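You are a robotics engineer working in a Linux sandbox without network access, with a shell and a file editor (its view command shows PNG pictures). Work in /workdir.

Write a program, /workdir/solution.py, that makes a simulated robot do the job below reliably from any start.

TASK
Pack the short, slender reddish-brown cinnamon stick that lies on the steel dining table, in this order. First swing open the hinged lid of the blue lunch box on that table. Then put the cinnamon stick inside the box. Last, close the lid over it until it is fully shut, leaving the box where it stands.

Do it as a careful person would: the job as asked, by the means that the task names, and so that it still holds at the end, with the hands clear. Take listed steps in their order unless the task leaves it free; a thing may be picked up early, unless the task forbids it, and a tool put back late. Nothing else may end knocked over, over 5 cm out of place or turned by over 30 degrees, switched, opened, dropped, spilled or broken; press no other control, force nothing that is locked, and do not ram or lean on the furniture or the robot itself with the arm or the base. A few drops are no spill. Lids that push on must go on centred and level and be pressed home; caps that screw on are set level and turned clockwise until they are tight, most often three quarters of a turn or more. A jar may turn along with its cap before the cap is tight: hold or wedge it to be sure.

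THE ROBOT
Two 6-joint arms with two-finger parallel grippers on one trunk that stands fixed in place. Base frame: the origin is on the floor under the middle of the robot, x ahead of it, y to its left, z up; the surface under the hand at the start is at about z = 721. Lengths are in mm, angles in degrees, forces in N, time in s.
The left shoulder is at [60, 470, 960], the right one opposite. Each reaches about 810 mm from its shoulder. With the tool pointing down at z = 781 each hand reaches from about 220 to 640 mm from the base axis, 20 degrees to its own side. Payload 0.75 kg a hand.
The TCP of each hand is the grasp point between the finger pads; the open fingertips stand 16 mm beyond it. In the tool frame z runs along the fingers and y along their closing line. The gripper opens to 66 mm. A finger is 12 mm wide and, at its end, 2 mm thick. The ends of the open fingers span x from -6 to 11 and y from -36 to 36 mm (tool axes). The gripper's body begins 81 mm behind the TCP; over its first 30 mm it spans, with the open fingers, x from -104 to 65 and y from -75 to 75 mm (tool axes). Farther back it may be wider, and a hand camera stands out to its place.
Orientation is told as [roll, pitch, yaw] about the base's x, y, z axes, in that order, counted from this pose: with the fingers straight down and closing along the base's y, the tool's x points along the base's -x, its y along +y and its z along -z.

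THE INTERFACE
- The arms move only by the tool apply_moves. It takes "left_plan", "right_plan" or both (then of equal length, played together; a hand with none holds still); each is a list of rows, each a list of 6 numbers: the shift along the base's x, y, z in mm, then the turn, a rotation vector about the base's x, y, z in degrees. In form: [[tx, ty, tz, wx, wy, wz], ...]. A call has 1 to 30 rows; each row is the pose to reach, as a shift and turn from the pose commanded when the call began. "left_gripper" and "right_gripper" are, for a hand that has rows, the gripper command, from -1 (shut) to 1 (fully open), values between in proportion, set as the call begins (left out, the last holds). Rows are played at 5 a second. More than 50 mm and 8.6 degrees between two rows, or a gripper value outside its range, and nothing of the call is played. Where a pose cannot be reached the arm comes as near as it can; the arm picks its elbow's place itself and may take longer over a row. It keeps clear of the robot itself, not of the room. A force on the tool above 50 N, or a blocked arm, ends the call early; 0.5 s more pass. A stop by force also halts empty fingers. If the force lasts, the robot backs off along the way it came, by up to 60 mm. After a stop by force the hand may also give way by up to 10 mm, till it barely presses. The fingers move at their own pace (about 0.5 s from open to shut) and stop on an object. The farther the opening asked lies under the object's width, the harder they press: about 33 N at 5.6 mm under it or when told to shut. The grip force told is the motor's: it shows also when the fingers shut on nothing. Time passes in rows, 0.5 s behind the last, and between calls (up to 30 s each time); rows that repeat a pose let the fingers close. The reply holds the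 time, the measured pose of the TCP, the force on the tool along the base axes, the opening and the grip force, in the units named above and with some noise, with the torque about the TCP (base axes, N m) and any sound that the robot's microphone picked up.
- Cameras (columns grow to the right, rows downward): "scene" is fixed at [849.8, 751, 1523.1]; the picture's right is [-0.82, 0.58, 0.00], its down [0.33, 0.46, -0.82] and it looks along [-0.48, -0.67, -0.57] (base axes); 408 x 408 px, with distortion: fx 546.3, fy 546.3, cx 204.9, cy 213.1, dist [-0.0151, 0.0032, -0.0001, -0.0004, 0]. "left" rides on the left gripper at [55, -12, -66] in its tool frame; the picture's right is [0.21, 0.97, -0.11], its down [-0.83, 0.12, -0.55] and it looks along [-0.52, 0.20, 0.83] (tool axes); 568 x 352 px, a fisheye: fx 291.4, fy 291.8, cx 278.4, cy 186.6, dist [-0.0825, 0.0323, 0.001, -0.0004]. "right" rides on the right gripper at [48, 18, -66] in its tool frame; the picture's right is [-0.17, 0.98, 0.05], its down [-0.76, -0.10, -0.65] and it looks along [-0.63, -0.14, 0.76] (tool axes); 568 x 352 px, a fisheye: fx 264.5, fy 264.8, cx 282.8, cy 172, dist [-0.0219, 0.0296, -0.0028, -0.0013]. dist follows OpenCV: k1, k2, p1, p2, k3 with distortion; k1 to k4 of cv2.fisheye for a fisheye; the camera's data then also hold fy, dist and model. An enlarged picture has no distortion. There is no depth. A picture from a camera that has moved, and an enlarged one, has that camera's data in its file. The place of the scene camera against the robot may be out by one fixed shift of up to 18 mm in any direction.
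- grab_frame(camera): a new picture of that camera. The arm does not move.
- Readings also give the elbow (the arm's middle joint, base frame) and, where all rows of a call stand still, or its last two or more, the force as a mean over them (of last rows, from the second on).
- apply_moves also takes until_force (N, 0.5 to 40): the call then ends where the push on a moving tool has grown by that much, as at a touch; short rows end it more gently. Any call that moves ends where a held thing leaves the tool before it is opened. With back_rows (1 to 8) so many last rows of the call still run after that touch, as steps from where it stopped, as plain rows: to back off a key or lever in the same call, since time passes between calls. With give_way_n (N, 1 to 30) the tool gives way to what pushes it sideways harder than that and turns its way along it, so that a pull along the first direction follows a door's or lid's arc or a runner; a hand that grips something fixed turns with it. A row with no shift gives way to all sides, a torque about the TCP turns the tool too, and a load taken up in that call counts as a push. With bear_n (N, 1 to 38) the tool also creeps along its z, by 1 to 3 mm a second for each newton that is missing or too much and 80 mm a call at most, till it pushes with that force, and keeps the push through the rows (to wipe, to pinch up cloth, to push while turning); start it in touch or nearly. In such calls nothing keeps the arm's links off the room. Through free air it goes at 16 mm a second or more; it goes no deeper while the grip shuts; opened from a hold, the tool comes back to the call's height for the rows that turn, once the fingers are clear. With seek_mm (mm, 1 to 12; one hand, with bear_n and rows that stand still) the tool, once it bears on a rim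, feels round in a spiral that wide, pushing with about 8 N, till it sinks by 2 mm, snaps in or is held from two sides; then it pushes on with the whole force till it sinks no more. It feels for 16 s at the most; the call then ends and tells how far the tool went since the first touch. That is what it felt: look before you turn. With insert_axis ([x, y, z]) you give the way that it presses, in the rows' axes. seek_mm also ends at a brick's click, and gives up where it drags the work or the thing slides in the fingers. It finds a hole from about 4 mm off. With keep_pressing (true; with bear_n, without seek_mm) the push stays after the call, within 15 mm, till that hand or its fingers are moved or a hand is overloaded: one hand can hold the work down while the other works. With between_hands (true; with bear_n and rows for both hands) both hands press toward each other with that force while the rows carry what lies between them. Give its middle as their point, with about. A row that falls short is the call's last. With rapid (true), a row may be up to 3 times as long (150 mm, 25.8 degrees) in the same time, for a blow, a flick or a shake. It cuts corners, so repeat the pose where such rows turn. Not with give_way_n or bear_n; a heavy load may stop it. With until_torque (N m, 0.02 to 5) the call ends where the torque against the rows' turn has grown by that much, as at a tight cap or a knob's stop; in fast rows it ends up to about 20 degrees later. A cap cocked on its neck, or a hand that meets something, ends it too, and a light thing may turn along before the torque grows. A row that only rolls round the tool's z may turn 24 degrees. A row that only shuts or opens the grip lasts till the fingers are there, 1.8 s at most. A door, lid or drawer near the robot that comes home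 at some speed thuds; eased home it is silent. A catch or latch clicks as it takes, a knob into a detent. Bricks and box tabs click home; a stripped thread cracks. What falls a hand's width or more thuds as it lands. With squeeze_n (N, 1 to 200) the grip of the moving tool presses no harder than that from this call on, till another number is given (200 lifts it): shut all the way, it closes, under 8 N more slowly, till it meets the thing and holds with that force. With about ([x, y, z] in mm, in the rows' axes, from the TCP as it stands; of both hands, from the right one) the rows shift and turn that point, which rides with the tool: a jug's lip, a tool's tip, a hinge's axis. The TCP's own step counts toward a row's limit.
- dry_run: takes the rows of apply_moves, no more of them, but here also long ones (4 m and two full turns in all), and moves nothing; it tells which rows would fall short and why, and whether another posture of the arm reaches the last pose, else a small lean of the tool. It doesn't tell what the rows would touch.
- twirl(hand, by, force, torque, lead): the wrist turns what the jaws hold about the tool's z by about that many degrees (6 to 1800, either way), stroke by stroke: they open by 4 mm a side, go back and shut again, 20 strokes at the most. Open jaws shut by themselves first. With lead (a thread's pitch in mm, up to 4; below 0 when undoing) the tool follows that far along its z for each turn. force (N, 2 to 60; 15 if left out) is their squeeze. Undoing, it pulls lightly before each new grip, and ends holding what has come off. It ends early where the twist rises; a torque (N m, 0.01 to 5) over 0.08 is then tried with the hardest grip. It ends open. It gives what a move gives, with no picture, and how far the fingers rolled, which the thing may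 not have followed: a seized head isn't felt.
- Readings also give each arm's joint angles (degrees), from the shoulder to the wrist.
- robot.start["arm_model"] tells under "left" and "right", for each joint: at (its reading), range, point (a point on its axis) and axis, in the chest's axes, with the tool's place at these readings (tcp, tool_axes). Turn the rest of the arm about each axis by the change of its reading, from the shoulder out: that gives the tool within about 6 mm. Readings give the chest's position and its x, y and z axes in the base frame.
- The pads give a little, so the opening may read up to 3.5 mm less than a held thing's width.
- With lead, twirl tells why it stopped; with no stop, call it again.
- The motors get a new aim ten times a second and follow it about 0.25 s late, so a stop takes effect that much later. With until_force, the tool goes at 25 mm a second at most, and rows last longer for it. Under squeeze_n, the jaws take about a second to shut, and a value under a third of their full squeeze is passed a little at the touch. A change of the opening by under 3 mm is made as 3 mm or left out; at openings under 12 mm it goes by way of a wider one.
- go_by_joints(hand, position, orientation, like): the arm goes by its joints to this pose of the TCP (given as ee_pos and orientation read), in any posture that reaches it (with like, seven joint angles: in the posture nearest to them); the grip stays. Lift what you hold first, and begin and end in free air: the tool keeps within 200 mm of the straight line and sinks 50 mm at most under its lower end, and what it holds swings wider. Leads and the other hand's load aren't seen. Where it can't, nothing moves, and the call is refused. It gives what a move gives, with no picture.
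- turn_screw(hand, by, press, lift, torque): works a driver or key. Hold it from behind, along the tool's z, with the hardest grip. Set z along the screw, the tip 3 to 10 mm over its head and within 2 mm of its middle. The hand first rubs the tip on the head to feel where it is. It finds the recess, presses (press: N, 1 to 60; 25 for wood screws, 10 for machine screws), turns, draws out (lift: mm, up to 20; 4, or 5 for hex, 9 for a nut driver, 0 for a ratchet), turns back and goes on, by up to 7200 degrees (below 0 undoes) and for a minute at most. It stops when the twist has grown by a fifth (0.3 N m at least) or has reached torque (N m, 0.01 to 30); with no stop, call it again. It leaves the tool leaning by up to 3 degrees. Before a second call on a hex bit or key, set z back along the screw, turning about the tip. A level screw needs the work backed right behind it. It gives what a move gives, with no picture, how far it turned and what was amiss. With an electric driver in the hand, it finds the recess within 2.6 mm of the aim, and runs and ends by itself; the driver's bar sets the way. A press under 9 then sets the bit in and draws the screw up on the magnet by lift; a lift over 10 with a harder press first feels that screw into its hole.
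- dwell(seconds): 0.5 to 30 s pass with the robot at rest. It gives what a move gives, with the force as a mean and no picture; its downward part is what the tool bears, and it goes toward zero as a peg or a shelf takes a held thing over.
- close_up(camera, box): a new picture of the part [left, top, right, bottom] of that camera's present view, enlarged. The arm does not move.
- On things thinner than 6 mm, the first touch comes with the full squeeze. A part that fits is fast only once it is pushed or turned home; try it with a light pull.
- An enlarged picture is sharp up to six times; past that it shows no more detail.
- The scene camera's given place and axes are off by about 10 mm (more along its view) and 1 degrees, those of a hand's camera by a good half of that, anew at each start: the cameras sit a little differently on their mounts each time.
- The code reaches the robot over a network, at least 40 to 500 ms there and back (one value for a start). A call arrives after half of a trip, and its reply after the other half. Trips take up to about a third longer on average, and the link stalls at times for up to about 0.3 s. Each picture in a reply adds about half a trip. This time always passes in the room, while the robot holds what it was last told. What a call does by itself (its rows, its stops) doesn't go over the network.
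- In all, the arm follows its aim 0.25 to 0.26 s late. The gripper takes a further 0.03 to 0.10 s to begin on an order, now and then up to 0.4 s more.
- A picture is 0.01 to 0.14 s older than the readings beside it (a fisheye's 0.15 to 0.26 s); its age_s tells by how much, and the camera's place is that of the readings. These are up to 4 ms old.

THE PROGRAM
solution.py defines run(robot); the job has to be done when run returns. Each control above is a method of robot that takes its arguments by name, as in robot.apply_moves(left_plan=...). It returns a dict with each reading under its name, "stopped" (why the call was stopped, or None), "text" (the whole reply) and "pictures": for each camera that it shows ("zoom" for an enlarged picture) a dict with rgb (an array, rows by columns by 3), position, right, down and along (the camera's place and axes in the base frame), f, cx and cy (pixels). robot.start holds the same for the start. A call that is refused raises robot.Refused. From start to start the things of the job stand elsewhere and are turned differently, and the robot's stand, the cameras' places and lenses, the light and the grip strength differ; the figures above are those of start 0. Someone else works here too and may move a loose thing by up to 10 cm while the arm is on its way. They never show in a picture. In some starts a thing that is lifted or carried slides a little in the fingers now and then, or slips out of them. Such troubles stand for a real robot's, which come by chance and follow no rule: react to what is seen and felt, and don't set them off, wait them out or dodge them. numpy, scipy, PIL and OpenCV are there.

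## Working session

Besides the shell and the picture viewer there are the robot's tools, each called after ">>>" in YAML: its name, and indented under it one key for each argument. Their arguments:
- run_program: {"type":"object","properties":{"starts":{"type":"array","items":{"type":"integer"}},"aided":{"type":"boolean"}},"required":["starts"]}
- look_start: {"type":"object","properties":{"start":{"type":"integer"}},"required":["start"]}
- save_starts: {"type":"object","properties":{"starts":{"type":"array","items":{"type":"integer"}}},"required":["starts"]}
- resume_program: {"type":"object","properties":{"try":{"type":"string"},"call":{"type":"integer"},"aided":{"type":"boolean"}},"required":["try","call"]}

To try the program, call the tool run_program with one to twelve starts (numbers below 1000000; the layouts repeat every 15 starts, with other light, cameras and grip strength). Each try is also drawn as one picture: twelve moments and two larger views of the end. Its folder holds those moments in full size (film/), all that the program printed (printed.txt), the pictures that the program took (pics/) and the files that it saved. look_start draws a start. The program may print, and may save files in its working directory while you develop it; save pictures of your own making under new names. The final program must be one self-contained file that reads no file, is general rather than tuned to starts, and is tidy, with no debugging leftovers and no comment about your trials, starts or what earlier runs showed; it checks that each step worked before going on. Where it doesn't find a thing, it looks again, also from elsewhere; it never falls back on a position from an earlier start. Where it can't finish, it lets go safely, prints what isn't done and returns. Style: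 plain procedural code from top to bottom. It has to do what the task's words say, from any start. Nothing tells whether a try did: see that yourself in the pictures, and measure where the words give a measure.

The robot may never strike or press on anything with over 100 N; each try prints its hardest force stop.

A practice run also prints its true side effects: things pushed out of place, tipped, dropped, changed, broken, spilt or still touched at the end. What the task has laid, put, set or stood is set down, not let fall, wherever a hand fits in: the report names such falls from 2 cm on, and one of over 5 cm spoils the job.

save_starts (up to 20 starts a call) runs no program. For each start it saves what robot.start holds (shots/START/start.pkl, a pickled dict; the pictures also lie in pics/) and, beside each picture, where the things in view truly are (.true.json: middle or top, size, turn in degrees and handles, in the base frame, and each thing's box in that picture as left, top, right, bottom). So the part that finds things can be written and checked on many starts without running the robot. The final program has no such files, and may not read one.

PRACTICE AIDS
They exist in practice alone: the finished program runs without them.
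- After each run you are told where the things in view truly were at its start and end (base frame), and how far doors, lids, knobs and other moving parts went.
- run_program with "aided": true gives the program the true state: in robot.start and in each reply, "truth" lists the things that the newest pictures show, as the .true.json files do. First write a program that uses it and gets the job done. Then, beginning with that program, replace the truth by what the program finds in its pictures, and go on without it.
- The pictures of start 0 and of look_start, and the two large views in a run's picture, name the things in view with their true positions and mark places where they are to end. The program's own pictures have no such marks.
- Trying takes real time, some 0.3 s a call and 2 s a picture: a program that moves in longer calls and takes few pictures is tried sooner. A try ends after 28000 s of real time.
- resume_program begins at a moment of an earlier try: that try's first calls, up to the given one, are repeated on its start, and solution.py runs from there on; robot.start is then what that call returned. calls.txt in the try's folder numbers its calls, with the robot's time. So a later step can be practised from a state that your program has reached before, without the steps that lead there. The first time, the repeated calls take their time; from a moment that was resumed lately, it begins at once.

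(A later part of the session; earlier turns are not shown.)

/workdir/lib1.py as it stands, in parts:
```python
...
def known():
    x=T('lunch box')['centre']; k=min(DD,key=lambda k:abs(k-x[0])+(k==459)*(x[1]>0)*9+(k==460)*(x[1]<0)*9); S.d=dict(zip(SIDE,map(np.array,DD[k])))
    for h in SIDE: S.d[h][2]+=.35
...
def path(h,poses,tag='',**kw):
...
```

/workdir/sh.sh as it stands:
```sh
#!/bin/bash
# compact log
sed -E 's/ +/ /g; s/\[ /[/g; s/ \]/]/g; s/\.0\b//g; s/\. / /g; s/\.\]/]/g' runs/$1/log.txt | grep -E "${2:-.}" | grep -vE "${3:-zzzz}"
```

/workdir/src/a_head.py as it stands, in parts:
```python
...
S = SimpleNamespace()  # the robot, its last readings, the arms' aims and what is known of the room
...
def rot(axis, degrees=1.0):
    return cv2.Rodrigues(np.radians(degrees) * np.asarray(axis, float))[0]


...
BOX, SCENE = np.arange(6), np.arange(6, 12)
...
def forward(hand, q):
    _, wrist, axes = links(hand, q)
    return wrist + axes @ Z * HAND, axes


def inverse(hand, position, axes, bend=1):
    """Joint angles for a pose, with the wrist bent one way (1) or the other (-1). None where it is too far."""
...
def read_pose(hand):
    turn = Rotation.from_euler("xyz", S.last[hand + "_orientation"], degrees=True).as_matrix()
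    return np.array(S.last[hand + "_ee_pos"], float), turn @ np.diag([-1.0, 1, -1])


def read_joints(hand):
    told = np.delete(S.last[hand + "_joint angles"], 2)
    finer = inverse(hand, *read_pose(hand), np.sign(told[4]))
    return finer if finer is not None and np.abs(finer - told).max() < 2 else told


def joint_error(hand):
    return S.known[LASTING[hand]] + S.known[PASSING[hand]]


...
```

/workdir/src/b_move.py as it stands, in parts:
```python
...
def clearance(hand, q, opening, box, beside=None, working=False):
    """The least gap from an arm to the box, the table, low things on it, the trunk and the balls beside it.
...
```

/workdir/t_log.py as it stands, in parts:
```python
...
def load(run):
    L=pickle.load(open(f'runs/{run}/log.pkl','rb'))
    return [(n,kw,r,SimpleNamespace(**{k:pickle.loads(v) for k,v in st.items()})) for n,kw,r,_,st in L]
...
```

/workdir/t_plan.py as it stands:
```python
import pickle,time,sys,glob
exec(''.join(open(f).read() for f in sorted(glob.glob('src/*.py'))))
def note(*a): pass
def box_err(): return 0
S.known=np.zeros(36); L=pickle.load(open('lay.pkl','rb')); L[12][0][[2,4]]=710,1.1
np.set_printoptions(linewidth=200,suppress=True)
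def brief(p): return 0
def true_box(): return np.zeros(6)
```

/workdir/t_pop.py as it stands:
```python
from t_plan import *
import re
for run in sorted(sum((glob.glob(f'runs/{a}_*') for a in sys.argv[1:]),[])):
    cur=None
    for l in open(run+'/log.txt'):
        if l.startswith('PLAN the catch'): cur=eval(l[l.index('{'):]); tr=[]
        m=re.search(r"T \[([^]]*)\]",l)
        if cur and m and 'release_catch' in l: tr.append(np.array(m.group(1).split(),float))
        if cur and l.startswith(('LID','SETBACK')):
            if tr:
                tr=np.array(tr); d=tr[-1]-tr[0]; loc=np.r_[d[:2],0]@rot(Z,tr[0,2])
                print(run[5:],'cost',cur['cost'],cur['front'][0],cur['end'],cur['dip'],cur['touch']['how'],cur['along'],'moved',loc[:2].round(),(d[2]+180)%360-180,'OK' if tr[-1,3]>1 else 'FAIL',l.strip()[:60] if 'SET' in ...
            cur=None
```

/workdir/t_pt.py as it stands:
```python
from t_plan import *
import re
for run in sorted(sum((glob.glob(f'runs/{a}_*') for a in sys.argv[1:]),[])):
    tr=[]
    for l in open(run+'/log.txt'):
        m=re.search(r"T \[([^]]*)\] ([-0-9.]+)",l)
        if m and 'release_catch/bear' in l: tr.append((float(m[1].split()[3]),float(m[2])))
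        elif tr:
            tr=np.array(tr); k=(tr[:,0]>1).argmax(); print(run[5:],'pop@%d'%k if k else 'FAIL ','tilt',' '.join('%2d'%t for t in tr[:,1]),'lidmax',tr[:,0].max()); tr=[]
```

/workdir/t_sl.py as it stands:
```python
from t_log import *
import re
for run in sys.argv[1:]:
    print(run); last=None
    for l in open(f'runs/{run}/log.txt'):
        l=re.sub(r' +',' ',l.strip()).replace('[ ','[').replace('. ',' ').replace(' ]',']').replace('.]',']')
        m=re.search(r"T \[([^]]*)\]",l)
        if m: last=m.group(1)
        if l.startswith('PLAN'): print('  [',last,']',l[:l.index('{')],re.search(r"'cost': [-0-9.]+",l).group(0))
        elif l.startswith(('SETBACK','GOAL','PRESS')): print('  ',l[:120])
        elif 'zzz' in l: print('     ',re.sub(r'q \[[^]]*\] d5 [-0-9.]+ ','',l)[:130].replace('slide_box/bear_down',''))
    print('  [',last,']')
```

```bash
cd /workdir && python3 t_sl.py $(cd runs; ls -d 051*); python3 t_pop.py 051; python3 t_pt.py 051
```

```text
051_start109
  [ 555 -23 -93 -0 ] PLAN the box's wall  'cost': 328.0
   GOAL [-85.6 28.3 0] 3 -32 [-10.2 43.7 1] (-25, 56, 180, 0, 8)
  [ 556 16 -86 -0 ] PLAN the box's wall  'cost': 348.0
   GOAL [-88.9 -21.9 0] 1 32 [-9.9 -43.8 -1] (25, 56, 0, 0, 8)
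  [ 557 -22 -93 -0 ] PLAN the box's wall  'cost': 333.0
   GOAL [-86.9 29.7 0] 3 -32 [-10.9 48.7 1.1] (-25, 56, 180, 0, 8)
  [ 558 21 -85 -0 ] PLAN the box's wall  'cost': 356.0
   GOAL [-92 -26 0] 1 32 [-9.8 -43.8 -1] (25, 56, 180, 0, 8)
  [ 560 -17 -92 -0 ] PLAN the box's wall  'cost': 350.0
   GOAL [-90.4 23.4 0] 3 -32 [-9.3 38.8 0.8] (-25, 56, 0, 0, 8)
  [ 561 17 -85 -0 ] PLAN the box's wall  'cost': 369.0
   GOAL [-94.1 -21.3 0] 1 32 [-8.3 -39 -0.8] (25, 56, 180, 0, 8)
  [ 563 -17 -92 -0 ] PLAN the box's wall  'cost': 359.0
   GOAL [-93.5 23.5 0] 3 -32 [-9.8 38.7 0.8] (-25, 56, 180, 0, 8)
  [ 563 17 -84 -0 ] PLAN the box's wall  'cost': 380.0
   GOAL [-96.8 -22 0] 1 32 [-8.1 -39.1 -0.8] (25, 56, 0, 0, 8)
  [ 566 -18 -92 -0 ] PLAN the box's wall  'cost': 368.0
   GOAL [-96.2 25.8 0] 3 -32 [-12.1 48.4 1.1] (-25, 56, 180, 0, 8)
  [ 566 25 -83 -0 ] PLAN the box's wall  'cost': 337.0
   GOAL [-83.6 -13.2 0] 1 32 [-5.5 -29.4 -0.6] (25, 56, 0, 0, 8)
  [ 568 1 -89 -0 ] PLAN the box's wall  'cost': 436.0
   GOAL [-110.3 5.1 0] 3 -25.0 [-7.8 29 0] (-25, 56, 180, 0, 8)
  [ 568 24 -85 -0 ] PLAN the box's wall  'cost': 394.0
   GOAL [-101.6 -28.2 0] 1 32 [-10.5 -48.8 -1.1] (25, 56, 180, 0, 8)
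  [ 570 -18 -93 -0 ] PLAN the box's wall  'cost': 385.0
   GOAL [-100.3 27.2 0] 3 -32 [-11.6 48.5 1.1] (-25, 56, 180, 0, 8)
  [ 570 25 -84 -0 ] PLAN the box's wall  'cost': 403.0
   GOAL [-103.9 -28.8 0] 1 32 [-9.3 -43.9 -1] (25, 56, 0, 0, 8)
  [ 573 -14 -92 -0 ]
051_start154
  [ 555 -23 -93 -0 ] PLAN the box's wall  'cost': 363.0
   GOAL [-95 31.1 0] 3 -32 [-10.3 43.7 0.9] (-25, 56, 180, 0, 8)
  [ 555 15 -86 -0 ] PLAN the box's wall  'cost': 345.0
   GOAL [-88.3 -23.5 0] 1 32 [-7.6 -34.1 -0.7] (25, 56, 0, 0, 8)
   SETBACK open_lid the box has been moved
  [ 582 56 -114 -0 ] PLAN the box's wall  'cost': 153.0
   GOAL [-54.5 -15.2 0] 1 32 [-29.9 -33.5 -0.9] (70, 42, 90, 0, 8)
  [ 562 19 -118 -0 ] PLAN the box's wall  'cost': 100.0
   GOAL [-15 30.8 0] 3 -32 [5.3 24.4 0.5] (0, 56, 180, 1, 8)
  [ 571 38 -114 -0 ] PLAN the lid's rim  'cost': 17.0
   SETBACK open_lid the lid did not come up
  [ 583 33 -113 -0 ] PLAN the box's wall  'cost': 175.0
   GOAL [-47.4 0.5 0] 1 25.0 [-18.5 -23.6 0] (70, 42, 90, 0, 8)
  [ 571 7 -116 -0 ] PLAN the box's wall  'cost': 146.0
   GOAL [-32.3 29.2 0] 0 60 [-23 32.8 -7.1] (-90, 56, 270, 10, 23)
  [ 550 33 -127 -0 ] PLAN the catch  'cost': 33.0
  [ 544 32 -133 2.6 ] PLAN the lid's rim  'cost': 12.0
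  [ 554 23 -132 105 ] PLAN the stick  'cost': 29.0
  [ 557 21 -132 105 ] PLAN the lid's rim  'cost': 5.0
  [ 558 22 -132 2.6 ] PLAN the lid's top  'cost': -35.0
   PRESS 16
  [ 559 19 -131 -0 ] PLAN the box's wall  'cost': 35.0
   GOAL [23.2 -8 9.9] 2 -60 [21.5 -12.2 9] (25, 42, 0, 0, 8)
  [ 579 5 -121 -0 ]
051_start156
  [ 349 107 -87 -0 ] PLAN the box's wall  'cost': 156.0
   GOAL [52.3 -47.1 0] 1 -32 [19.6 -56.6 1.3] (0, 56, 0, 0, 8)
  [ 355 53 -82 -0 ] PLAN the box's wall  'cost': 28.0
   GOAL [37.9 -2.3 0] 2 16.5 [39.8 -4.3 0] (0, 80, 180, -1, 8)
  [ 397 58 -85 -0 ] PLAN the catch  'cost': 31.0
  [ 394 55 -85 2.6 ] PLAN the lid's rim  'cost': 26.0
  [ 396 56 -85 105 ] PLAN the stick  'cost': 16.0
  [ 397 56 -85 105 ] PLAN the lid's rim  'cost': 5.0
  [ 397 57 -86 2.6 ] PLAN the lid's top  'cost': -42.0
   PRESS 36
  [ 397 58 -86 -0 ] PLAN the box's wall  'cost': 129.0
   GOAL [-45.3 48.7 -0.6] 3 -32 [-20.1 56.4 1.3] (0, 56, 0, 0, 8)
  [ 390 113 -79 -0 ] PLAN the box's wall  'cost': 67.0
   GOAL [-38.8 -5.7 -7.5] 0 0 [-39.4 -7.2 0] (60, 42, 270, -1, 8)
  [ 353 106 -79 -0 ]
051_start157
  [ 513 224 -66 -0 ] PLAN the box's wall  'cost': 175.0
   GOAL [-64.4 -89.2 0] 0 -16.5 [-62.9 -49.4 0] (70, 42, 90, 0, 8)
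  [ 444 190 -63 -0 ] PLAN the box's wall  'cost': 22.0
   GOAL [16.4 -50 0] 1 13.0 [18.5 -51.8 0] (0, 42, 90, -5, 8)
  [ 468 141 -65 -0 ] PLAN the catch  'cost': 28.0
  [ 468 138 -67 2.5 ] PLAN the lid's rim  'cost': 18.0
  [ 473 140 -67 105 ] PLAN the stick  'cost': 4.0
  [ 473 140 -67 105 ] PLAN the lid's rim  'cost': 1.0
  [ 474 140 -67 2.5 ] PLAN the lid's top  'cost': -42.0
   PRESS 4
  [ 474 140 -67 -0 ] PLAN the box's wall  'cost': 179.0
   GOAL [41.3 82.7 1.3] 2 -60 [52.3 64.4 15.1] (0, 56, 180, 1, 8)
  [ 535 188 -51 -0 ] PLAN the box's wall  'cost': 138.0
   GOAL [-20.1 33.8 -14.3] 3 32 [-21.4 31.7 -7.7] (-165, 56, 90, -3, 58)
  [ 514 218 -59 -0 ]
051_start160
  [ 546 -139 -48 -0 ] PLAN the catch  'cost': 34.0
  [ 549 -137 -44 2.6 ] PLAN the lid's rim  'cost': 13.0
  [ 556 -131 -44 105 ] PLAN the stick  'cost': 33.0
  [ 557 -131 -44 105 ] PLAN the lid's rim  'cost': 9.0
  [ 560 -129 -46 2.6 ] PLAN the lid's top  'cost': -42.0
   PRESS 4
  [ 560 -129 -46 -0 ]
051_start162
  [ 538 -100 -53 -0 ] PLAN the catch  'cost': 34.0
  [ 540 -100 -49 2.5 ] PLAN the lid's rim  'cost': 19.0
  [ 545 -97 -48 105 ] PLAN the stick  'cost': 16.0
  [ 545 -97 -48 105 ] PLAN the lid's rim  'cost': 9.0
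  [ 546 -96 -49 2.5 ] PLAN the lid's top  'cost': -42.0
   PRESS 4
  [ 546 -96 -49 -0 ]
051_start163
  [ 493 -138 -69 -0 ] PLAN the box's wall  'cost': 15.0
   GOAL [-11 27.8 0] 3 0 [-10.7 28 0] (-25, 42, 0, 0, 8)
  [ 481 -108 -69 -0 ] PLAN the catch  'cost': 32.0
  [ 484 -107 -61 2.6 ] PLAN the lid's rim  'cost': 30.0
  [ 495 -106 -61 105 ] PLAN the stick  'cost': 5.0
  [ 498 -104 -61 105 ] PLAN the lid's rim  'cost': 3.0
  [ 500 -103 -63 2.6 ] PLAN the lid's top  'cost': -42.0
   PRESS 16
  [ 499 -104 -62 -0 ] PLAN the box's wall  'cost': 96.0
   GOAL [-4.9 -33 -7.5] 1 32 [14.7 -31.1 -7] (45, 42, 0, 1, 8)
  [ 510 -134 -70 -0 ] PLAN the box's wall  'cost': 92.0
   GOAL [-17.2 -3.3 0.7] 0 8.58 [-19.5 -4.4 0] (-165, 56, 0, 5, 52)
  [ 489 -140 -69 -0 ]
051_start164
  [ 347 -172 157 -0 ] PLAN the box's wall  'cost': 12.0
   GOAL [-46.1 19.6 0] 1 0 [-46 19.5 0] (0, 56, 0, 0, 8)
  [ 299 -152 157 -0 ] PLAN the catch  'cost': 20.0
  [ 299 -152 156 2.6 ] PLAN the lid's rim  'cost': 31.0
  [ 311 -161 148 94.2 ] PLAN the stick  'cost': 3.0
  [ 317 -157 148 103.1 ] PLAN the lid's rim  'cost': 2.0
  [ 318 -158 149 2.6 ] PLAN the lid's top  'cost': -42.0
   PRESS 16
  [ 316 -160 149 -0 ] PLAN the box's wall  'cost': 91.0
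   GOAL [32.8 -12.4 8.7] 3 -13.0 [31.9 -14.3 0] (-70, 80, 90, -2, 14)
   SETBACK return_box the right hand does not get to its place
  [ 316 -160 149 -0 ] PLAN the box's wall  'cost': 107.0
   GOAL [35.1 -13.2 8.7] 3 -13.0 [36.5 -16.4 0] (-90, 56, 90, 10, 23)
   SETBACK return_box the right hand does not get to its place
  [ 316 -160 149 -0 ] PLAN the box's wall  'cost': 108.0
   GOAL [35.9 -13 8.6] 3 -13.0 [36.5 -16.3 0] (-90, 56, 90, 10, 23)
  [ 345 -181 146 -0 ]
051_start154 cost 33.0 l 1 55 (-70, 42, 270, 0, 8) 33 moved [ 4. -4.] -6.0 OK 
051_start156 cost 31.0 r 1 55 (70, 42, 90, 0, 8) 33 moved [ 3. -3.] 0.0 OK 
051_start157 cost 28.0 r 1 40 (70, 42, 90, 0, 8) 33 moved [ 3. -1.] -2.0 OK 
051_start160 cost 34.0 r -1 40 (70, 42, 90, 0, 8) -45 moved [1. 4.] 4.0 OK 
051_start162 cost 34.0 r -1 40 (70, 42, 90, 0, 8) -45 moved [1. 2.] 4.0 OK 
051_start163 cost 32.0 r -1 45 (70, 42, 90, 0, 8) -45 moved [0. 3.] 8.0 OK 
051_start164 cost 20.0 l 1 45 (45, 42, 0, 1, 8) 33 moved [0. 0.] -1.0 OK 
051_start154 FAIL  tilt  1 lidmax 0.0
051_start154 FAIL  tilt  0 lidmax -0.0
051_start154 FAIL  tilt  0 lidmax 0.1
051_start154 FAIL  tilt  0 lidmax 0.1
051_start154 FAIL  tilt  0 lidmax 0.1
051_start154 FAIL  tilt  1 lidmax 0.1
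051_start154 FAIL  tilt  2 lidmax 0.2
051_start154 FAIL  tilt  0 lidmax 4.0
051_start154 FAIL  tilt  0 lidmax 4.3
051_start154 FAIL  tilt  0 lidmax 5.1
051_start154 FAIL  tilt  0 lidmax 5.5
051_start154 FAIL  tilt  0 lidmax 5.9
051_start154 FAIL  tilt  0 lidmax 6.5
051_start154 FAIL  tilt  0 lidmax 7.1
051_start154 FAIL  tilt  0 lidmax 7.6
051_start154 FAIL  tilt  0 lidmax 7.7
051_start156 FAIL  tilt  1 lidmax -0.0
051_start156 FAIL  tilt  1 lidmax -0.0
051_start156 FAIL  tilt  1 lidmax -0.0
051_start156 FAIL  tilt  1 lidmax -0.0
051_start156 FAIL  tilt  0 lidmax -0.0
051_start156 FAIL  tilt  0 lidmax -0.0
051_start156 FAIL  tilt  0 lidmax 0.1
051_start156 FAIL  tilt  0 lidmax 0.1
051_start156 FAIL  tilt  0 lidmax 0.1
051_start156 FAIL  tilt  0 lidmax 0.2
051_start156 FAIL  tilt  0 lidmax 0.9
051_start156 FAIL  tilt  0 lidmax 3.5
051_start156 FAIL  tilt  0 lidmax 4.2
051_start156 FAIL  tilt  0 lidmax 5.0
051_start156 FAIL  tilt  0 lidmax 5.7
051_start156 FAIL  tilt  2 lidmax 5.5
051_start157 FAIL  tilt  0 lidmax -0.0
051_start157 FAIL  tilt  0 lidmax -0.0
051_start157 FAIL  tilt  0 lidmax -0.0
051_start157 FAIL  tilt  0 lidmax -0.0
051_start157 FAIL  tilt  0 lidmax -0.0
051_start157 FAIL  tilt  0 lidmax 0.1
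051_start157 FAIL  tilt  0 lidmax 0.4
051_start157 FAIL  tilt  0 lidmax 0.9
051_start157 FAIL  tilt  0 lidmax 1.5
051_start157 FAIL  tilt  0 lidmax 2.1
051_start157 FAIL  tilt  0 lidmax 3.2
051_start157 FAIL  tilt  0 lidmax 3.8
051_start157 FAIL  tilt  0 lidmax 4.6
051_start157 FAIL  tilt  0 lidmax 5.1
051_start157 FAIL  tilt  0 lidmax 5.8
051_start157 FAIL  tilt  1 lidmax 6.5
051_start160 FAIL  tilt  0 lidmax -0.0
051_start160 FAIL  tilt  0 lidmax -0.0
051_start160 FAIL  tilt  0 lidmax -0.0
051_start160 FAIL  tilt  0 lidmax -0.0
051_start160 FAIL  tilt  0 lidmax -0.0
051_start160 FAIL  tilt  0 lidmax 0.1
051_start160 FAIL  tilt  0 lidmax 0.6
051_start160 FAIL  tilt  0 lidmax 1.1
051_start160 FAIL  tilt  0 lidmax 2.4
051_start160 FAIL  tilt  0 lidmax 2.9
051_start160 FAIL  tilt  0 lidmax 3.4
051_start160 FAIL  tilt  0 lidmax 3.9
051_start160 FAIL  tilt  0 lidmax 3.9
051_start160 FAIL  tilt  0 lidmax 4.4
051_start160 FAIL  tilt  0 lidmax 5.0
051_start160 FAIL  tilt  0 lidmax 4.9
051_start162 FAIL  tilt  0 lidmax -0.0
051_start162 FAIL  tilt  0 lidmax -0.0
051_start162 FAIL  tilt  0 lidmax -0.0
051_start162 FAIL  tilt  0 lidmax -0.0
051_start162 FAIL  tilt  0 lidmax -0.0
051_start162 FAIL  tilt  0 lidmax 0.2
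051_start162 FAIL  tilt  0 lidmax 0.7
051_start162 FAIL  tilt  0 lidmax 1.3
051_start162 FAIL  tilt  0 lidmax 2.1
051_start162 FAIL  tilt  0 lidmax 2.7
051_start162 FAIL  tilt  0 lidmax 3.3
051_start162 FAIL  tilt  0 lidmax 3.9
051_start162 FAIL  tilt  0 lidmax 4.5
051_start162 FAIL  tilt  0 lidmax 4.5
051_start162 FAIL  tilt  0 lidmax 5.1
051_start162 FAIL  tilt  1 lidmax 5.2
051_start163 FAIL  tilt  0 lidmax -0.0
051_start163 FAIL  tilt  0 lidmax -0.0
051_start163 FAIL  tilt  0 lidmax -0.0
051_start163 FAIL  tilt  0 lidmax -0.0
051_start163 FAIL  tilt  0 lidmax -0.0
051_start163 FAIL  tilt  0 lidmax 0.1
051_start163 FAIL  tilt  0 lidmax 0.1
051_start163 FAIL  tilt  0 lidmax 0.1
051_start163 FAIL  tilt  1 lidmax 0.1
051_start163 FAIL  tilt  1 lidmax 0.1
051_start163 FAIL  tilt  3 lidmax 0.1
051_start163 FAIL  tilt  0 lidmax 1.3
051_start163 FAIL  tilt  0 lidmax 3.1
051_start163 FAIL  tilt  0 lidmax 3.8
051_start163 FAIL  tilt  0 lidmax 4.5
051_start163 FAIL  tilt  0 lidmax 4.5
051_start164 FAIL  tilt  0 lidmax -0.0
051_start164 FAIL  tilt  0 lidmax 0.0
051_start164 FAIL  tilt  0 lidmax 0.0
051_start164 FAIL  tilt  0 lidmax 0.0
051_start164 FAIL  tilt  0 lidmax 0.0
051_start164 FAIL  tilt  0 lidmax 0.1
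051_start164 FAIL  tilt  0 lidmax 0.2
051_start164 FAIL  tilt  0 lidmax 1.0
051_start164 FAIL  tilt  0 lidmax 2.4
051_start164 FAIL  tilt  0 lidmax 2.5
051_start164 FAIL  tilt  0 lidmax 3.2
051_start164 FAIL  tilt  0 lidmax 4.1
051_start164 FAIL  tilt  0 lidmax 5.2
051_start164 FAIL  tilt  0 lidmax 5.8
051_start164 FAIL  tilt  0 lidmax 6.6
051_start164 FAIL  tilt  0 lidmax 6.5
```

```bash
cd /workdir; ./sh.sh 051_start154 . 'down|PLAN' | sed -E 's/ e \[[^]]*\]//; s/ d5 [-0-9.]+//' | sed -n '20,62p' | cut -c1-170; ./sh.sh 051_start164 'reach|SETB' | sed -E 's/out of reach, approached as far as the arm can//' | cut -c1-220; ./sh.sh 051_start164 check | tail -3
```

```text
#27 park/travel l [329 338 1064] q [25 -11 102 0 91 27] F [12 -7 5] 66 T [555 -23 -93 -0] 0 
#28 gaze/travel r [414 -21 878] q [61 41 68 -31 62 77] F [-6 -13 2] 66 T [555 -23 -93 -0] 0 
check right True 0.99 [5.6 -3.9 2.6 -0.2 -1 -0.5] [-0.6 -0.4 0.2 0.5 -0.4 -1.5]
LID -0.48 -0
GOAL [-95 31.1 0] 3 -32 [-10.3 43.7 0.9] (-25, 56, 180, 0, 8)
#30 approach/travel r [591 -163 968] q [25 30 75 27 39 123] F [21 11 0] 66 T [555 -23 -93 -0] 0 
#31 approach/travel r [573 -175 845] q [24 40 79 33 39 120] F [4 2 4] 66 T [555 -23 -93 -0] 0 
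check right True 0.93 [5.7 -4.2 2.2 -0.1 -0.9 -0] [-0.6 -0.5 0.1 0.4 -0.4 -1.5]
#33 push_box/glide r [581 -163 812] q [25 45 76 35 37 119] F [-16 -8 5] 0 24 T [555 -23 -93 -0] 0 
#34 settle/glide r [581 -162 785] q [25 49 75 37 35 116] F [-17 -8 6] 0 24.1 T [555 -23 -93 -0] 0 
#35 push_box/glide r [575 -107 781] q [31 53 68 31 35 127] F [-20 -13 4] 0 24.1 T [555 15 -86 -0] 0 
#36 push_box/glide r [573 -117 824] q [30 47 70 29 39 130] F [17 11 -6] 0 24.1 T [555 15 -86 -0] 0 
#37 park/travel r [337 -338 1079] q [25 -8 96 1 96 26] F [12 5 3] 0 24.7 T [555 15 -86 -0] 0 
#38 gaze/travel l [402 13 875] q [65 52 52 -40 83 36] F [-9 20 1] 66 T [555 15 -86 -0] 0 
check left True 0.96 [5.2 -0.6 2.6 -0.5 -1 0.4] [0.6 -0.1 -0.1 -0.2 -1.9 -1.3]
#40 gaze/travel l [412 -56 915] q [66 52 44 -39 73 143] F [-10 24 0] 66 T [555 15 -86 -0] 0 
check left True 0.99 [5.6 -1 2.4 -0.1 -0.9 -0.3] [0.5 -0.1 -0.2 -0.1 -1.8 -1.5]
LID -0.27 -0
GOAL [-88.3 -23.5 0] 1 32 [-7.6 -34.1 -0.7] (25, 56, 0, 0, 8)
#42 approach/travel l [549 124 817] q [30 45 73 24 44 -32] F [19 -12 -5] 66 T [582 56 -114 -0] 0 
#43 approach/travel l [578 157 842] q [24 42 75 32 41 -56] F [21 -9 -6] 66 T [582 56 -114 -0] 0 
check left True 0.94 [5.4 -6.3 2.2 -1.4 -0.9 -0] [0.5 -0.1 -0.3 -0.1 -2 -1.4]
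SETBACK open_lid the box has been moved
#45 let_go/grip l [579 157 843] q [24 42 75 32 41 -56] F [21 -9 -6] 66 T [582 56 -114 -0] 0 
#46 let_go/grip r [337 -338 1079] q [25 -8 96 1 96 26] F [12 5 3] 0 23.9 T [582 56 -114 -0] 0 
#47 gaze/travel l [461 123 890] q [37 21 104 26 22 28] F [13 -8 -5] 66 T [582 56 -114 -0] 0 
check left True 0.96 [5.7 -6.3 1.5 -1.3 -0.8 -0.3] [0.5 -0.1 -0.2 -0.3 -2.3 -1.6]
LID -0.27 -0
GOAL [-54.5 -15.2 0] 1 32 [-29.9 -33.5 -0.9] (70, 42, 90, 0, 8)
#49 approach/travel l [642 154 986] q [23 33 73 41 27 -118] F [-17 5 0] 66 T [582 56 -114 -0] 0 
#50 approach/travel l [640 169 833] q [22 47 74 53 25 -156] F [1 0 4] 66 T [582 56 -114 -0] 0 
check left True 0.99 [6.5 -6.2 1.2 -1.4 -0.7 -0] [0.5 -0 -0.2 -0.3 -2.1 -1.6]
#52 push_box/glide l [664 154 811] q [22 54 64 47 25 -149] F [-17 7 6] 0 24.3 T [582 56 -114 -0] 0 
#53 settle/glide l [660 153 782] q [23 57 65 55 22 -156] F [1 1 4] 0 23.9 T [582 56 -114 -0] 0 
#54 push_box/glide l [625 108 774] q [29 56 69 52 17 -151] F [17 -6 -12] 0 24 T [562 19 -118 -0] 0 
#55 push_box/glide l [632 117 822] q [27 51 69 42 22 -141] F [2 -2 -9] 0 23.5 T [562 19 -118 -0] 0 
#56 gaze/travel l [490 83 1014] q [40 16 92 13 25 18] F [15 -11 -1] 65.8 T [562 19 -118 -0] 0 
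#57 gaze/travel l [428 96 890] q [42 20 107 28 18 30] F [1 -1 6] 65.8 T [562 19 -118 -0] 0 
check left True 0.94 [4.2 -6.5 1 -0.5 -0.8 -0.1] [0.5 -0.1 -0.2 -0.2 -2.2 -1.6]
LID -0.1 -0
GOAL [-15 30.8 0] 3 -32 [5.3 24.4 0.5] (0, 56, 180, 1, 8)
#59 park/travel l [336 337 1067] q [25 -10 100 1 92 27] F [2 -2 -7] 65.8 T [562 19 -118 -0] 0 
#60 approach/travel r [519 -135 828] q [31 37 87 31 32 128] F [-14 -9 4] 65.8 T [562 19 -118 -0] 0 
#203 push_box/glide r [197 -107 829] e [0.3 -2.9 7.9] q [71 25 101 -2 61 -99] d5 -0.48 F [1 1 5] 0 17.3 T [316 -160 149 -0] 0 right hand : row 5 (row 5: the arm would meet the robot's body; short by 4 mm and 0 degrees)
#204 settle/glide r [197 -107 820] e [0.6 -2.8 28.9] q [71 26 102 -2 59 -99] d5 -0.29 F [2 2 5] 0 17.1 T [316 -160 149 -0] 0 right hand : row 2 (row 2: the arm would meet the robot's body; short by 3 mm and 0 degrees)
#205 settle/glide r [197 -107 820] e [0.6 -2.8 28.8] q [71 26 102 -2 59 -99] d5 -0.29 F [1 1 5] 0 17 T [316 -160 149 -0] 0 right hand : row 1 (row 1: the arm would meet the robot's body; short by 6 mm and 0 degrees)
#206 settle/glide r [197 -107 820] e [0.6 -2.8 28.8] q [71 26 102 -2 59 -99] d5 -0.29 F [2 1 5] 0 16.9 T [316 -160 149 -0] 0 right hand : row 1 (row 1: the arm would meet the robot's body; short by 5 mm and 0 degrees)
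SETBACK return_box the right hand does not get to its place
#212 push_box/glide r [200 -94 837] e [5.3 8.7 18.3] q [68 42 75 4 93 -84] d5 0.37 F [1 2 4] 0 19 T [316 -160 149 -0] 0 right hand : row 2 (row 2: the arm would meet the robot's body; short by 4 mm and 0 degrees)
#213 settle/glide r [197 -98 813] e [2.1 5 24.9] q [68 44 78 4 90 -84] d5 0.61 F [1 1 4] 0 18.9 T [316 -160 149 -0] 0 right hand : row 5 (row 5: the arm would meet the robot's body; short by 5 mm and 0 degrees)
#214 settle/glide r [196 -98 812] e [1.5 4.6 23.9] q [68 44 78 4 90 -84] d5 0.63 F [2 1 4] 0 19.1 T [316 -160 149 -0] 0 right hand : row 1 (row 1: the arm would meet the robot's body; short by 5 mm and 0 degrees)
#215 settle/glide r [196 -98 812] e [1.5 4.6 23.9] q [68 44 78 4 90 -84] d5 0.63 F [2 3 4] 0 18.8 T [316 -160 149 -0] 0 right hand : row 1 (row 1: the arm would meet the robot's body; short by 5 mm and 0 degrees)
SETBACK return_box the right hand does not get to its place
check right True 1 [-7.2 -1.3 -0.8 -0.5 -1.2 -0] [-1 0.1 -0.2 0.4 2.7 1.4]
check left True 1 [-6.9 -1.3 -0.8 -0.7 -1.2 -0] [1.7 -0.2 0.1 -2 -1.9 1]
check right True 0.97 [-4.6 -3 -0.8 -0.2 -1.3 0.2] [-1 0.1 -0.2 0.6 2.6 1.2]
```

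```bash
cd /workdir && ./sh.sh 051_start154 '^#4[023] '; cat > /tmp/q.py <<'E'
import sys; sys.path.insert(0,'/workdir')
from t_log import *
Lg=load('051_start154')
st=Lg[41][3]; n,kw,r,st2=Lg[42]
for a,b in vars(st2).items(): setattr(S,a,b)
o,ax=forward('left',st.sent['left'])
for row in kw['left_plan'][::2]:
    p=o+row[:3]; A=rot(row[3:])@ax; q=inverse('left',p,A)+joint_error('left')
    print(forward('left',q)[0].round(),q.round(),round(clearance('left',q,66,S.known[BOX])))
print(r['text'][:900])
E
python3 /tmp/q.py;  ./sh.sh 051_start154 . 'down|PLAN' | sed -E 's/ e \[[^]]*\]//; s/ d5 [-0-9.]+//' | sed -n '63,90p' | cut -c1-140
```

```text
#40 gaze/travel l [412 -56 915] e [1.4 -3.2 19.2] q [66 52 44 -39 73 143] d5 -1.2 F [-10 24 0] 66 T [555 15 -86 -0] 0 
#42 approach/travel l [549 124 817] e [-5.1 1.8 -25] q [30 45 73 24 44 -32] d5 -0.88 F [19 -12 -5] 66 T [582 56 -114 -0] 0 
#43 approach/travel l [578 157 842] e [1.6 0.5 -2] q [24 42 75 32 41 -56] d5 -0.27 F [21 -9 -6] 66 T [582 56 -114 -0] 0 
[411. -59. 928.] [ 67.  51.  43. -39.  71. 142.] 114
[425. -44. 911.] [ 64.  50.  46. -34.  69. 129.] 99
[436. -33. 900.] [ 62.  50.  48. -30.  67. 117.] 91
[446. -22. 890.] [ 59.  49.  50. -26.  65. 105.] 83
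[455. -10. 882.] [ 57.  48.  52. -21.  63.  93.] 83
[464.   1. 874.] [ 54.  48.  54. -17.  61.  81.] 69
[473.  12. 868.] [ 52.  47.  56. -13.  59.  69.] 58
[482.  24. 862.] [49. 47. 58. -9. 57. 57.] 50
[491.  35. 858.] [46. 46. 60. -4. 55. 45.] 45
[500.  47. 855.] [44. 45. 62. -0. 53. 33.] 41
[509.  59. 852.] [41. 45. 63.  4. 51. 21.] 38
[519.  72. 851.] [39. 44. 65.  9. 49.  9.] 36
[529.  86. 850.] [36. 43. 67. 13. 47. -3.] 36
[539. 100. 850.] [ 34.  43.  69.  17.  45. -15.] 37
[550. 115. 850.] [ 31.  42.  71.  21.  43. -27.] 41
time_s: 158.8
left_ee_pos: [545.2, 130.1, 813.2]
left_orientation: [-10.4, -24.8, -44.7]
left_force: [19.1, -12.2, -5.0]
left_wrist_torque: [0.22, 0.33, -0.18]
left_opening: 66.0
left_finger_force: 0.0
left_joint angles: [29.5, 44.9, 0.0, 72.7, 24.1, 43.7, -32.4]
left_elbow: [280.9, 345.0, 1130.0]
right_ee_pos: [335.6, -336.0, 1077.0]
right_orientation: [-0.7, 3.6, -0.6]
right_force: [11.1, 4.3, 4.9]
right_wrist_torque: [0.22, -0.24, -0.03]
right_opening: 0.0
right_finger_force: 24.4
right_joint angles: [25.3, -7.7, 0.0, 95.6, 1.0, 95.7, 25.9]
right_elbow: [76.9, -462.1, 1265.0]
left joints allow a turn about the tool's z of: [140.0, -200.0]
chest position: [0.2, -0.2, 960.1]
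chest axes: [[1.0, 0.0, 0.0], [0.0, 1.0, 0.0], [0.0, 0.0, 1.0]]
check right True 1 [5.2 -5.2 -0.3 -0 -0.7 -0.1] [-0.8 -0.3 0.1 0.5 -0.3 -1.3]
#62 push_box/glide r [534 -121 810] q [32 42 83 33 30 125] F [-14 -9 5] 0 21.8 T [562 19 -118 -0] 0 
#63 settle/glide r [532 -121 779] q [31 45 83 40 28 117] F [-5 -3 5] 0 21.6 T [562 19 -118 -0] 0 
#64 settle/glide r [536 -120 783] q [32 45 82 37 28 120] F [-8 -5 -2] 0 21.2 T [562 19 -118 -0] 0 
#65 settle/glide r [534 -120 781] q [32 45 83 39 27 119] F [14 9 -6] 0 21.4 T [562 19 -118 -0] 0 
#66 push_box/glide r [547 -85 780] q [34 50 73 31 31 129] F [-17 -12 5] 0 21.7 T [571 38 -114 -0] 0 
#67 push_box/glide r [541 -95 823] q [34 44 76 28 34 132] F [16 11 -7] 0 21.3 T [571 38 -114 -0] 0 
#68 park/travel r [336 -339 1077] q [25 -8 96 1 95 26] F [11 5 3] 0 21.6 T [571 38 -114 -0] 0 
#69 gaze/travel l [443 106 880] q [46 25 96 -16 36 32] F [-9 9 3] 65.8 T [571 38 -114 -0] 0 
check left True 0.93 [7.1 -5.9 -0.2 -0.1 -0.8 1.5] [0.5 0 -0.2 -0.3 -2.5 -1.5]
LID 1.46 -0
#71 park/travel l [332 336 1067] q [26 -11 101 0 92 28] F [12 -7 2] 65.8 T [571 38 -114 -0] 0 
#72 approach/travel r [478 -156 896] q [38 18 110 1 9 -39] F [3 1 6] 65.8 T [571 38 -114 -0] 0 
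#73 approach/travel r [477 -122 879] q [40 24 113 -5 -10 -47] F [4 1 6] 65.8 T [571 38 -114 -0] 0 
#74 approach/travel r [452 -82 862] q [44 30 116 -9 -33 -60] F [2 1 5] 65.8 T [571 38 -114 -0] 0 
check right True 0.87 [6.3 -6.1 -0.2 -0.4 -0.9 1.4] [-0.8 -0.2 0.2 0.5 -0 -1.2]
#76 approach/travel l [490 339 993] q [38 12 106 -64 70 -39] F [0 0 5] 65.8 T [571 38 -114 -0] 0 
#77 approach/travel l [476 104 845] q [51 36 111 -133 45 -105] F [0 0 3] 65.8 T [571 38 -114 -0] 0 
#78 approach/travel l [461 89 831] q [52 37 112 -140 46 -109] F [1 0 4] 65.8 T [571 38 -114 -0] 0 
check left True 0.86 [5.8 -5 -1.4 -0.3 -0.8 1.1] [0.5 0.1 0.1 -0.1 -2.9 -1.7]
#80 settle/glide l [495 72 803] q [50 45 102 -141 44 -109] F [-8 8 7] 65.8 T [571 38 -114 -0] 0 
#81 settle/glide l [495 76 801] q [50 45 102 -141 44 -109] F [8 -11 -10] 65.8 T [571 38 -114 -0] 0 
#82 settle/glide l [495 74 803] q [50 45 102 -142 44 -109] F [5 -4 -10] 65.8 T [571 38 -114 -0] 0 
#83 raise_lid/swing_lid l [515 64 801] q [49 48 97 -141 42 -110] F [-8 6 6] 65.8 T [582 33 -113 -0] 0 
#84 raise_lid/swing_lid l [520 64 804] q [48 46 95 -134 34 -118] F [-1 0 -9] 65.8 T [582 33 -113 -0] 0 
#85 raise_lid/swing_lid l [526 57 828] q [48 43 93 -129 30 -125] F [-1 0 -9] 65.8 T [583 33 -113 -0] 0 
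#86 raise_lid/swing_lid l [536 55 849] q [47 41 90 -117 26 -138] F [0 0 -8] 65.8 T [583 33 -113 -0] 0 
check right True 0.78 [4.3 -4.5 -1.4 -1.2 -0.8 0.6] [-0.6 -0 0.3 0.3 -0 -1.1]
```

```bash
cd /workdir && cat > t_cmd.py <<'E'
from t_log import *
Lg=load(sys.argv[1]); h=sys.argv[2]; lo,hi=map(int,sys.argv[3:5])
S.last=Lg[0][2]; cmd=read_pose(h)
for k,(n,kw,r,st) in enumerate(Lg):
    if 'left_ee_pos' not in r: continue
    S.last=r
    if n=='go_by_joints' and kw['hand']==h:
        cmd=np.array(kw['position']),Rotation.from_euler('xyz',kw['orientation'],degrees=True).as_matrix()@np.diag([-1.,1,-1])
    elif h+'_plan' in kw:
        row=np.array(kw[h+'_plan'][-1]); cmd=cmd[0]+row[:3],rot(row[3:])@cmd[1]
    else: continue
    q=read_joints(h); c=inverse(h,*cmd,np.sign(q[4]))
    if lo<=k<=hi: print(k,n[:2],len(kw.get(h+'_plan',[])),'q',q.round(),'cmd-q',None if c is None else (c-q).round(1),'sent-cmd',None if c is None else (st.sent[h]-c).round(1),'dpos',(cmd[0]-read_pose(h)[0]).round())
E
python3 t_cmd.py 051_start154 left 0 58; ./sh.sh 051_start154 '^#(38|40) '; cat runs/051*/log.txt | grep -oE "^#[0-9]+ [a-z_/]+ [lr] \[[^]]*\] e \[[^]]*\]" | python3 -c "
import sys,re,numpy as np
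R=[(np.linalg.norm(np.array(re.findall(r'\[([^]]*)\]',l)[1].split(),float)),re.sub(' +',' ',l.strip())) for l in sys.stdin if 'travel' in l]
print(len(R),np.percentile([r[0] for r in R],[50,90,99])); [print(r[1]) for r in sorted(R)[-12:]]"
```

```text
2 ap 12 q [ 25. -11. 102.   1.  90.  25.] cmd-q [ 0.4 -1.2  1.1 -0.5 -1.1  0.4] sent-cmd [-0.  0. -0.  0.  0. -0.] dpos [-2.  1.  0.]
7 ap 21 q [ 62.  51.  52. -28.  65.  68.] cmd-q [ 0.2  2.  -3.6  0.   1.3 -0.1] sent-cmd [-0.3 -0.5  0.3  1.  -0.2 -0.7] dpos [ 2. -7. -0.]
9 ap 27 q [ 39.  41.  68.   7.  44. -84.] cmd-q [ 0.2 -3.   1.9 -0.8 -3.2  0.7] sent-cmd [-0.2 -0.9  3.1 -0.1 -2.6 -1. ] dpos [ 4. -2. 25.]
11 ap 21 q [  52.   42.   60.  -23.   44. -142.] cmd-q [-0.  -0.3  1.2 -0.4 -3.1  0.4] sent-cmd [ 1.2  1.3  0.8 -5.8  1.1  6.3] dpos [ 1. -4.  1.]
14 ap 30 q [ 35.   8.  85.  -8.  78. -28.] cmd-q [ 0.4 -1.9  1.3 -1.4 -1.   1.6] sent-cmd [-1.2 -1.   2.9  2.4 -3.1 -2. ] dpos [-2.  3.  8.]
15 ap 15 q [ 26. -11. 101.  -1.  90.  27.] cmd-q [ 0.5 -0.8  0.7 -0.7 -0.2  1. ] sent-cmd [-1.2 -0.4  1.   2.1 -1.  -1.7] dpos [-3.  1.  1.]
25 ap 14 q [64. 27. 76. -9. 96. 42.] cmd-q [ 0.3  1.2 -0.9 -0.6  0.3  0.4] sent-cmd [-0.3 -0.5  0.3  0.8 -0.  -0.4] dpos [ 1. -3. -4.]
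27 ap 14 q [ 25. -11. 102.   0.  91.  27.] cmd-q [ 0.3 -0.8  0.9 -0.5 -0.9  0.4] sent-cmd [-0.4 -0.   0.2  0.3  0.2 -0.7] dpos [-1.  1. -0.]
38 ap 19 q [ 65.  52.  52. -40.  83.  36.] cmd-q [ 0.3  1.8 -2.8 -1.1  1.   0.2] sent-cmd [-0.1 -0.5 -0.   0.8  0.3 -0.5] dpos [ 2. -5. -1.]
40 ap 25 q [ 66.  52.  44. -39.  73. 143.] cmd-q [-0.1  0.4 -1.   1.1 -0.5 -0.1] sent-cmd [ 0.1 -2.1  5.3 -1.  -3.3  1.4] dpos [ 0. -5. -0.]
42 ap 30 q [ 30.  45.  73.  24.  44. -32.] cmd-q [ 0.1 -1.9  0.  -1.3 -1.3  1. ] sent-cmd [-0.3 -1.2 -0.3  0.8  2.  -0.3] dpos [ 8. -1. 20.]
43 ap 5 q [ 24.  42.  75.  32.  41. -56.] cmd-q [ 0.3 -2.5  0.9 -0.6 -2.4  0.3] sent-cmd [-0.2  0.8  0.3  0.4  1.3 -0.1] dpos [ 7. -1. 22.]
45 ap 14 q [ 24.  42.  75.  32.  41. -56.] cmd-q [ 0.3 -2.5  0.9 -0.6 -2.4  0.3] sent-cmd [-0.5  1.5 -0.5  0.9  2.1 -0.4] dpos [ 7. -1. 22.]
47 ap 17 q [ 37.  21. 104.  26.  22.  28.] cmd-q [ 0.3 -1.3 -0.7 -1.3  0.4  1.4] sent-cmd [ -1.1   0.7   2.7  13.3  -2.  -12.8] dpos [ 2. -4. 15.]
49 ap 30 q [  23.   33.   73.   41.   27. -118.] cmd-q [ 0.1 -0.   1.1  3.1 -2.9 -3.6] sent-cmd [ 0.1 -0.5  2.6  2.8 -2.1 -2.6] dpos [4. 1. 0.]
50 ap 12 q [  22.   47.   74.   53.   25. -156.] cmd-q [ 0.3  0.9  0.3  4.5 -1.9 -4.4] sent-cmd [ 0.1  1.1 -1.8 -6.8  1.5  7.4] dpos [ 2. -3. -6.]
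52 ap 7 q [  22.   54.   64.   47.   25. -149.] cmd-q [ 0.4  0.3  0.3  4.8 -2.5 -4.6] sent-cmd [-0.1  0.   0.2 -4.3  2.3  4.1] dpos [ 4. -4.  1.]
53 ap 6 q [  23.   57.   65.   55.   22. -156.] cmd-q [ 0.3  0.5  0.5  5.5 -1.8 -5.2] sent-cmd [-0.2  0.7 -0.8 -6.3  2.   5.9] dpos [ 1. -2. -3.]
54 ap 17 q [  29.   56.   69.   52.   17. -151.] cmd-q [ 0.6 -2.   0.3  5.4 -2.2 -5.5] sent-cmd [-0.1  0.4  0.  -5.9  1.7  6. ] dpos [ 8. -8. 28.]
55 ap 9 q [  27.   51.   69.   42.   22. -141.] cmd-q [ 0.1 -2.7  0.9  4.9 -2.7 -4.9] sent-cmd [-0.4  0.9  0.5 -3.3  2.1  3.1] dpos [ 9. -3. 33.]
56 ap 30 q [40. 16. 92. 13. 25. 18.] cmd-q [ 0.5 -1.6 -0.3 -1.8  0.   1.9] sent-cmd [ -1.3  -0.7   8.   21.3  -8.5 -20.9] dpos [-2. -1. 18.]
57 ap 11 q [ 42.  20. 107.  28.  18.  30.] cmd-q [ 0.2  1.5 -1.2 -1.3  0.7  1.2] sent-cmd [-0.5  1.2  0.2  3.8 -0.2 -4.3] dpos [ 0. -3. -8.]
#38 gaze/travel l [402 13 875] e [-1.2 3.2 -9.5] q [65 52 52 -40 83 36] d5 0.44 F [-9 20 1] 66 T [555 15 -86 -0] 0 
#40 gaze/travel l [412 -56 915] e [1.4 -3.2 19.2] q [66 52 44 -39 73 143] d5 -1.2 F [-10 24 0] 66 T [555 15 -86 -0] 0 
533 [  6.9584481   21.76694359 112.38520632]
#198 approach/travel l [463 -10 915] e [ 20.3 0.1 -75.8]
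#84 approach/travel l [552 99 941] e [-24.3 -76.2 -44.2]
#75 park/travel l [ 668 148 1057] e [ 7.2 91.6 12. ]
#159 park/travel r [ 673 -199 1022] e [ 4.2 -83.2 45. ]
#84 approach/travel l [533 28 983] e [-38. -79.6 -36.2]
#128 approach/travel r [ 662 -122 972] e [ -7.6 81.9 -71.4]
#100 park/travel l [ 571 91 1073] e [ 52.9 100.7 7.8]
#168 park/travel l [ 605 140 1010] e [37.9 98.6 43.1]
#40 approach/travel l [ 645 55 1023] e [-16.5 -98.4 -58.6]
#172 park/travel l [ 604 103 1030] e [ 48.8 104.6 48.6]
#232 park/travel l [ 528 -2 1067] e [ 82. 105.2 28.4]
#223 approach/travel l [ 387 -94 1004] e [-105.1 -95.1 -80.3]
```

```bash
cd /workdir && cat runs/04[7-9]*/log.txt runs/051*/log.txt | grep ^LID | python3 -c "
import sys,numpy as np
A=np.array([l.split()[1:] for l in sys.stdin],float)
for lo,hi in((-1,.5),(2,3),(60,110)):
    a=A[(A[:,1]>lo)&(A[:,1]<hi)]; print(len(a),np.sort(a[:,0]-a[:,1]).round(1)[[0,1,2,3,len(a)//2,-4,-3,-2,-1]])
"; ./sh.sh 051_start164 'swing_lid' | sed -E 's/ d5 [-0-9.]+//' | head -16 | cut -c1-170; grep "PLAN the lid's rim" runs/051_start164/log.txt | head -1
```

```text
119 [-0.7 -0.6 -0.6 -0.6  0.1  0.8  0.8  0.8  1.5]
45 [-1.2 -0.7 -0.5 -0.5  0.1  0.5  0.5  0.6  0.6]
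41 [-0.9 -0.8 -0.8 -0.6  0.6  2.1  3.1  4.   4.8]
#88 raise_lid/swing_lid l [316 -96 803] e [0.5 -0.6 -0.3] q [50 56 70 -102 -50 -24] F [-11 16 7] 65.7 T [299 -152 156 2.6] 0 
#89 raise_lid/swing_lid l [312 -97 807] e [-1.4 2.9 -8.8] q [51 54 69 -109 -49 -16] F [0 2 -7] 66.1 T [299 -152 156 3.3] 0 
#90 raise_lid/swing_lid l [312 -106 833] e [0.6 -1.1 0] q [52 52 67 -112 -50 -12] F [-2 3 -8] 66.1 T [299 -157 155 13.8] 0 
#91 raise_lid/swing_lid l [309 -114 855] e [1.6 -0.2 0.5] q [53 51 64 -116 -50 -6] F [-1 2 -7] 66.1 T [299 -160 155 22.7] 0 
#95 raise_lid/swing_lid r [367 -184 816] e [-0.9 -0.5 0.7] q [25 47 84 43 87 109] F [14 5 -8] 65.7 T [299 -160 155 22.8] 0 
#96 raise_lid/swing_lid r [364 -201 836] e [0.8 1 0.3] q [22 45 85 44 92 93] F [14 6 -10] 60 T [299 -160 155 32.5] 0 
#97 raise_lid/swing_lid l [317 -94 874] e [0.1 -1.8 2.7] q [51 47 69 -116 -52 -8] F [14 -18 -6] 66.1 T [299 -160 155 32.6] 0 
#98 swing_lid/glide l [332 -66 909] e [1.7 -0.9 0.8] q [47 41 72 -117 -55 -8] F [14 -17 -5] 66.1 T [299 -160 155 32.6] 0 
#102 raise_lid/swing_lid r [355 -230 853] e [0 -0.9 0.7] q [19 42 89 42 96 71] F [10 5 -8] 55.1 T [297 -161 154 51.3] 0 
#103 raise_lid/swing_lid r [344 -267 859] e [1 -0.3 1.7] q [16 37 96 37 93 42] F [13 4 -7] 49 T [302 -161 151 73.5] 0 
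#104 raise_lid/swing_lid r [333 -295 850] e [-1.1 1.1 2] q [12 31 106 36 84 15] F [13 3 -7] 44.8 T [310 -161 148 93.4] 0 
#105 raise_lid/swing_lid r [366 -317 878] e [2.6 0.3 2.9] q [9 30 99 33 91 17] F [-11 0 0] 66.1 T [310 -161 148 93.5] 0 
#106 swing_lid/glide r [393 -336 916] e [1.6 -0.1 3.7] q [6 30 90 32 99 19] F [-10 0 -2] 66.1 T [310 -161 148 93.5] 0 
#172 fork_lid/swing_lid r [172 -210 878] e [-1.3 0.3 -0.2] q [96 10 130 -46 68 -21] F [-2 1 6] 65.7 T [318 -157 148 104.3] 0 
#173 fork_lid/swing_lid r [201 -172 884] e [-0.3 -0.4 -0.7] q [88 15 118 -42 70 -48] F [0 -12 2] 50.5 T [318 -156 148 88.5] 0 
#174 fork_lid/swing_lid r [229 -135 868] e [-1.2 -1.5 -2.3] q [82 24 105 -37 72 -74] F [-1 -12 3] 57.8 T [319 -156 148 53.8] 0 
PLAN the lid's rim {'cost': 31.0, 'prop': {'hand': 'left', 'spot': (0, -66, 90), 'lower': -1, 'shut': (0, 30), 'wide': (0, -60), 'cost': 10.0}, 'fork': {'hand': 'right', 'spot': (-100, -25, 0), 'lower': 1, 'shut': (0, 40), 'wide': (-40, 0), 'cost': 21.0}}
```

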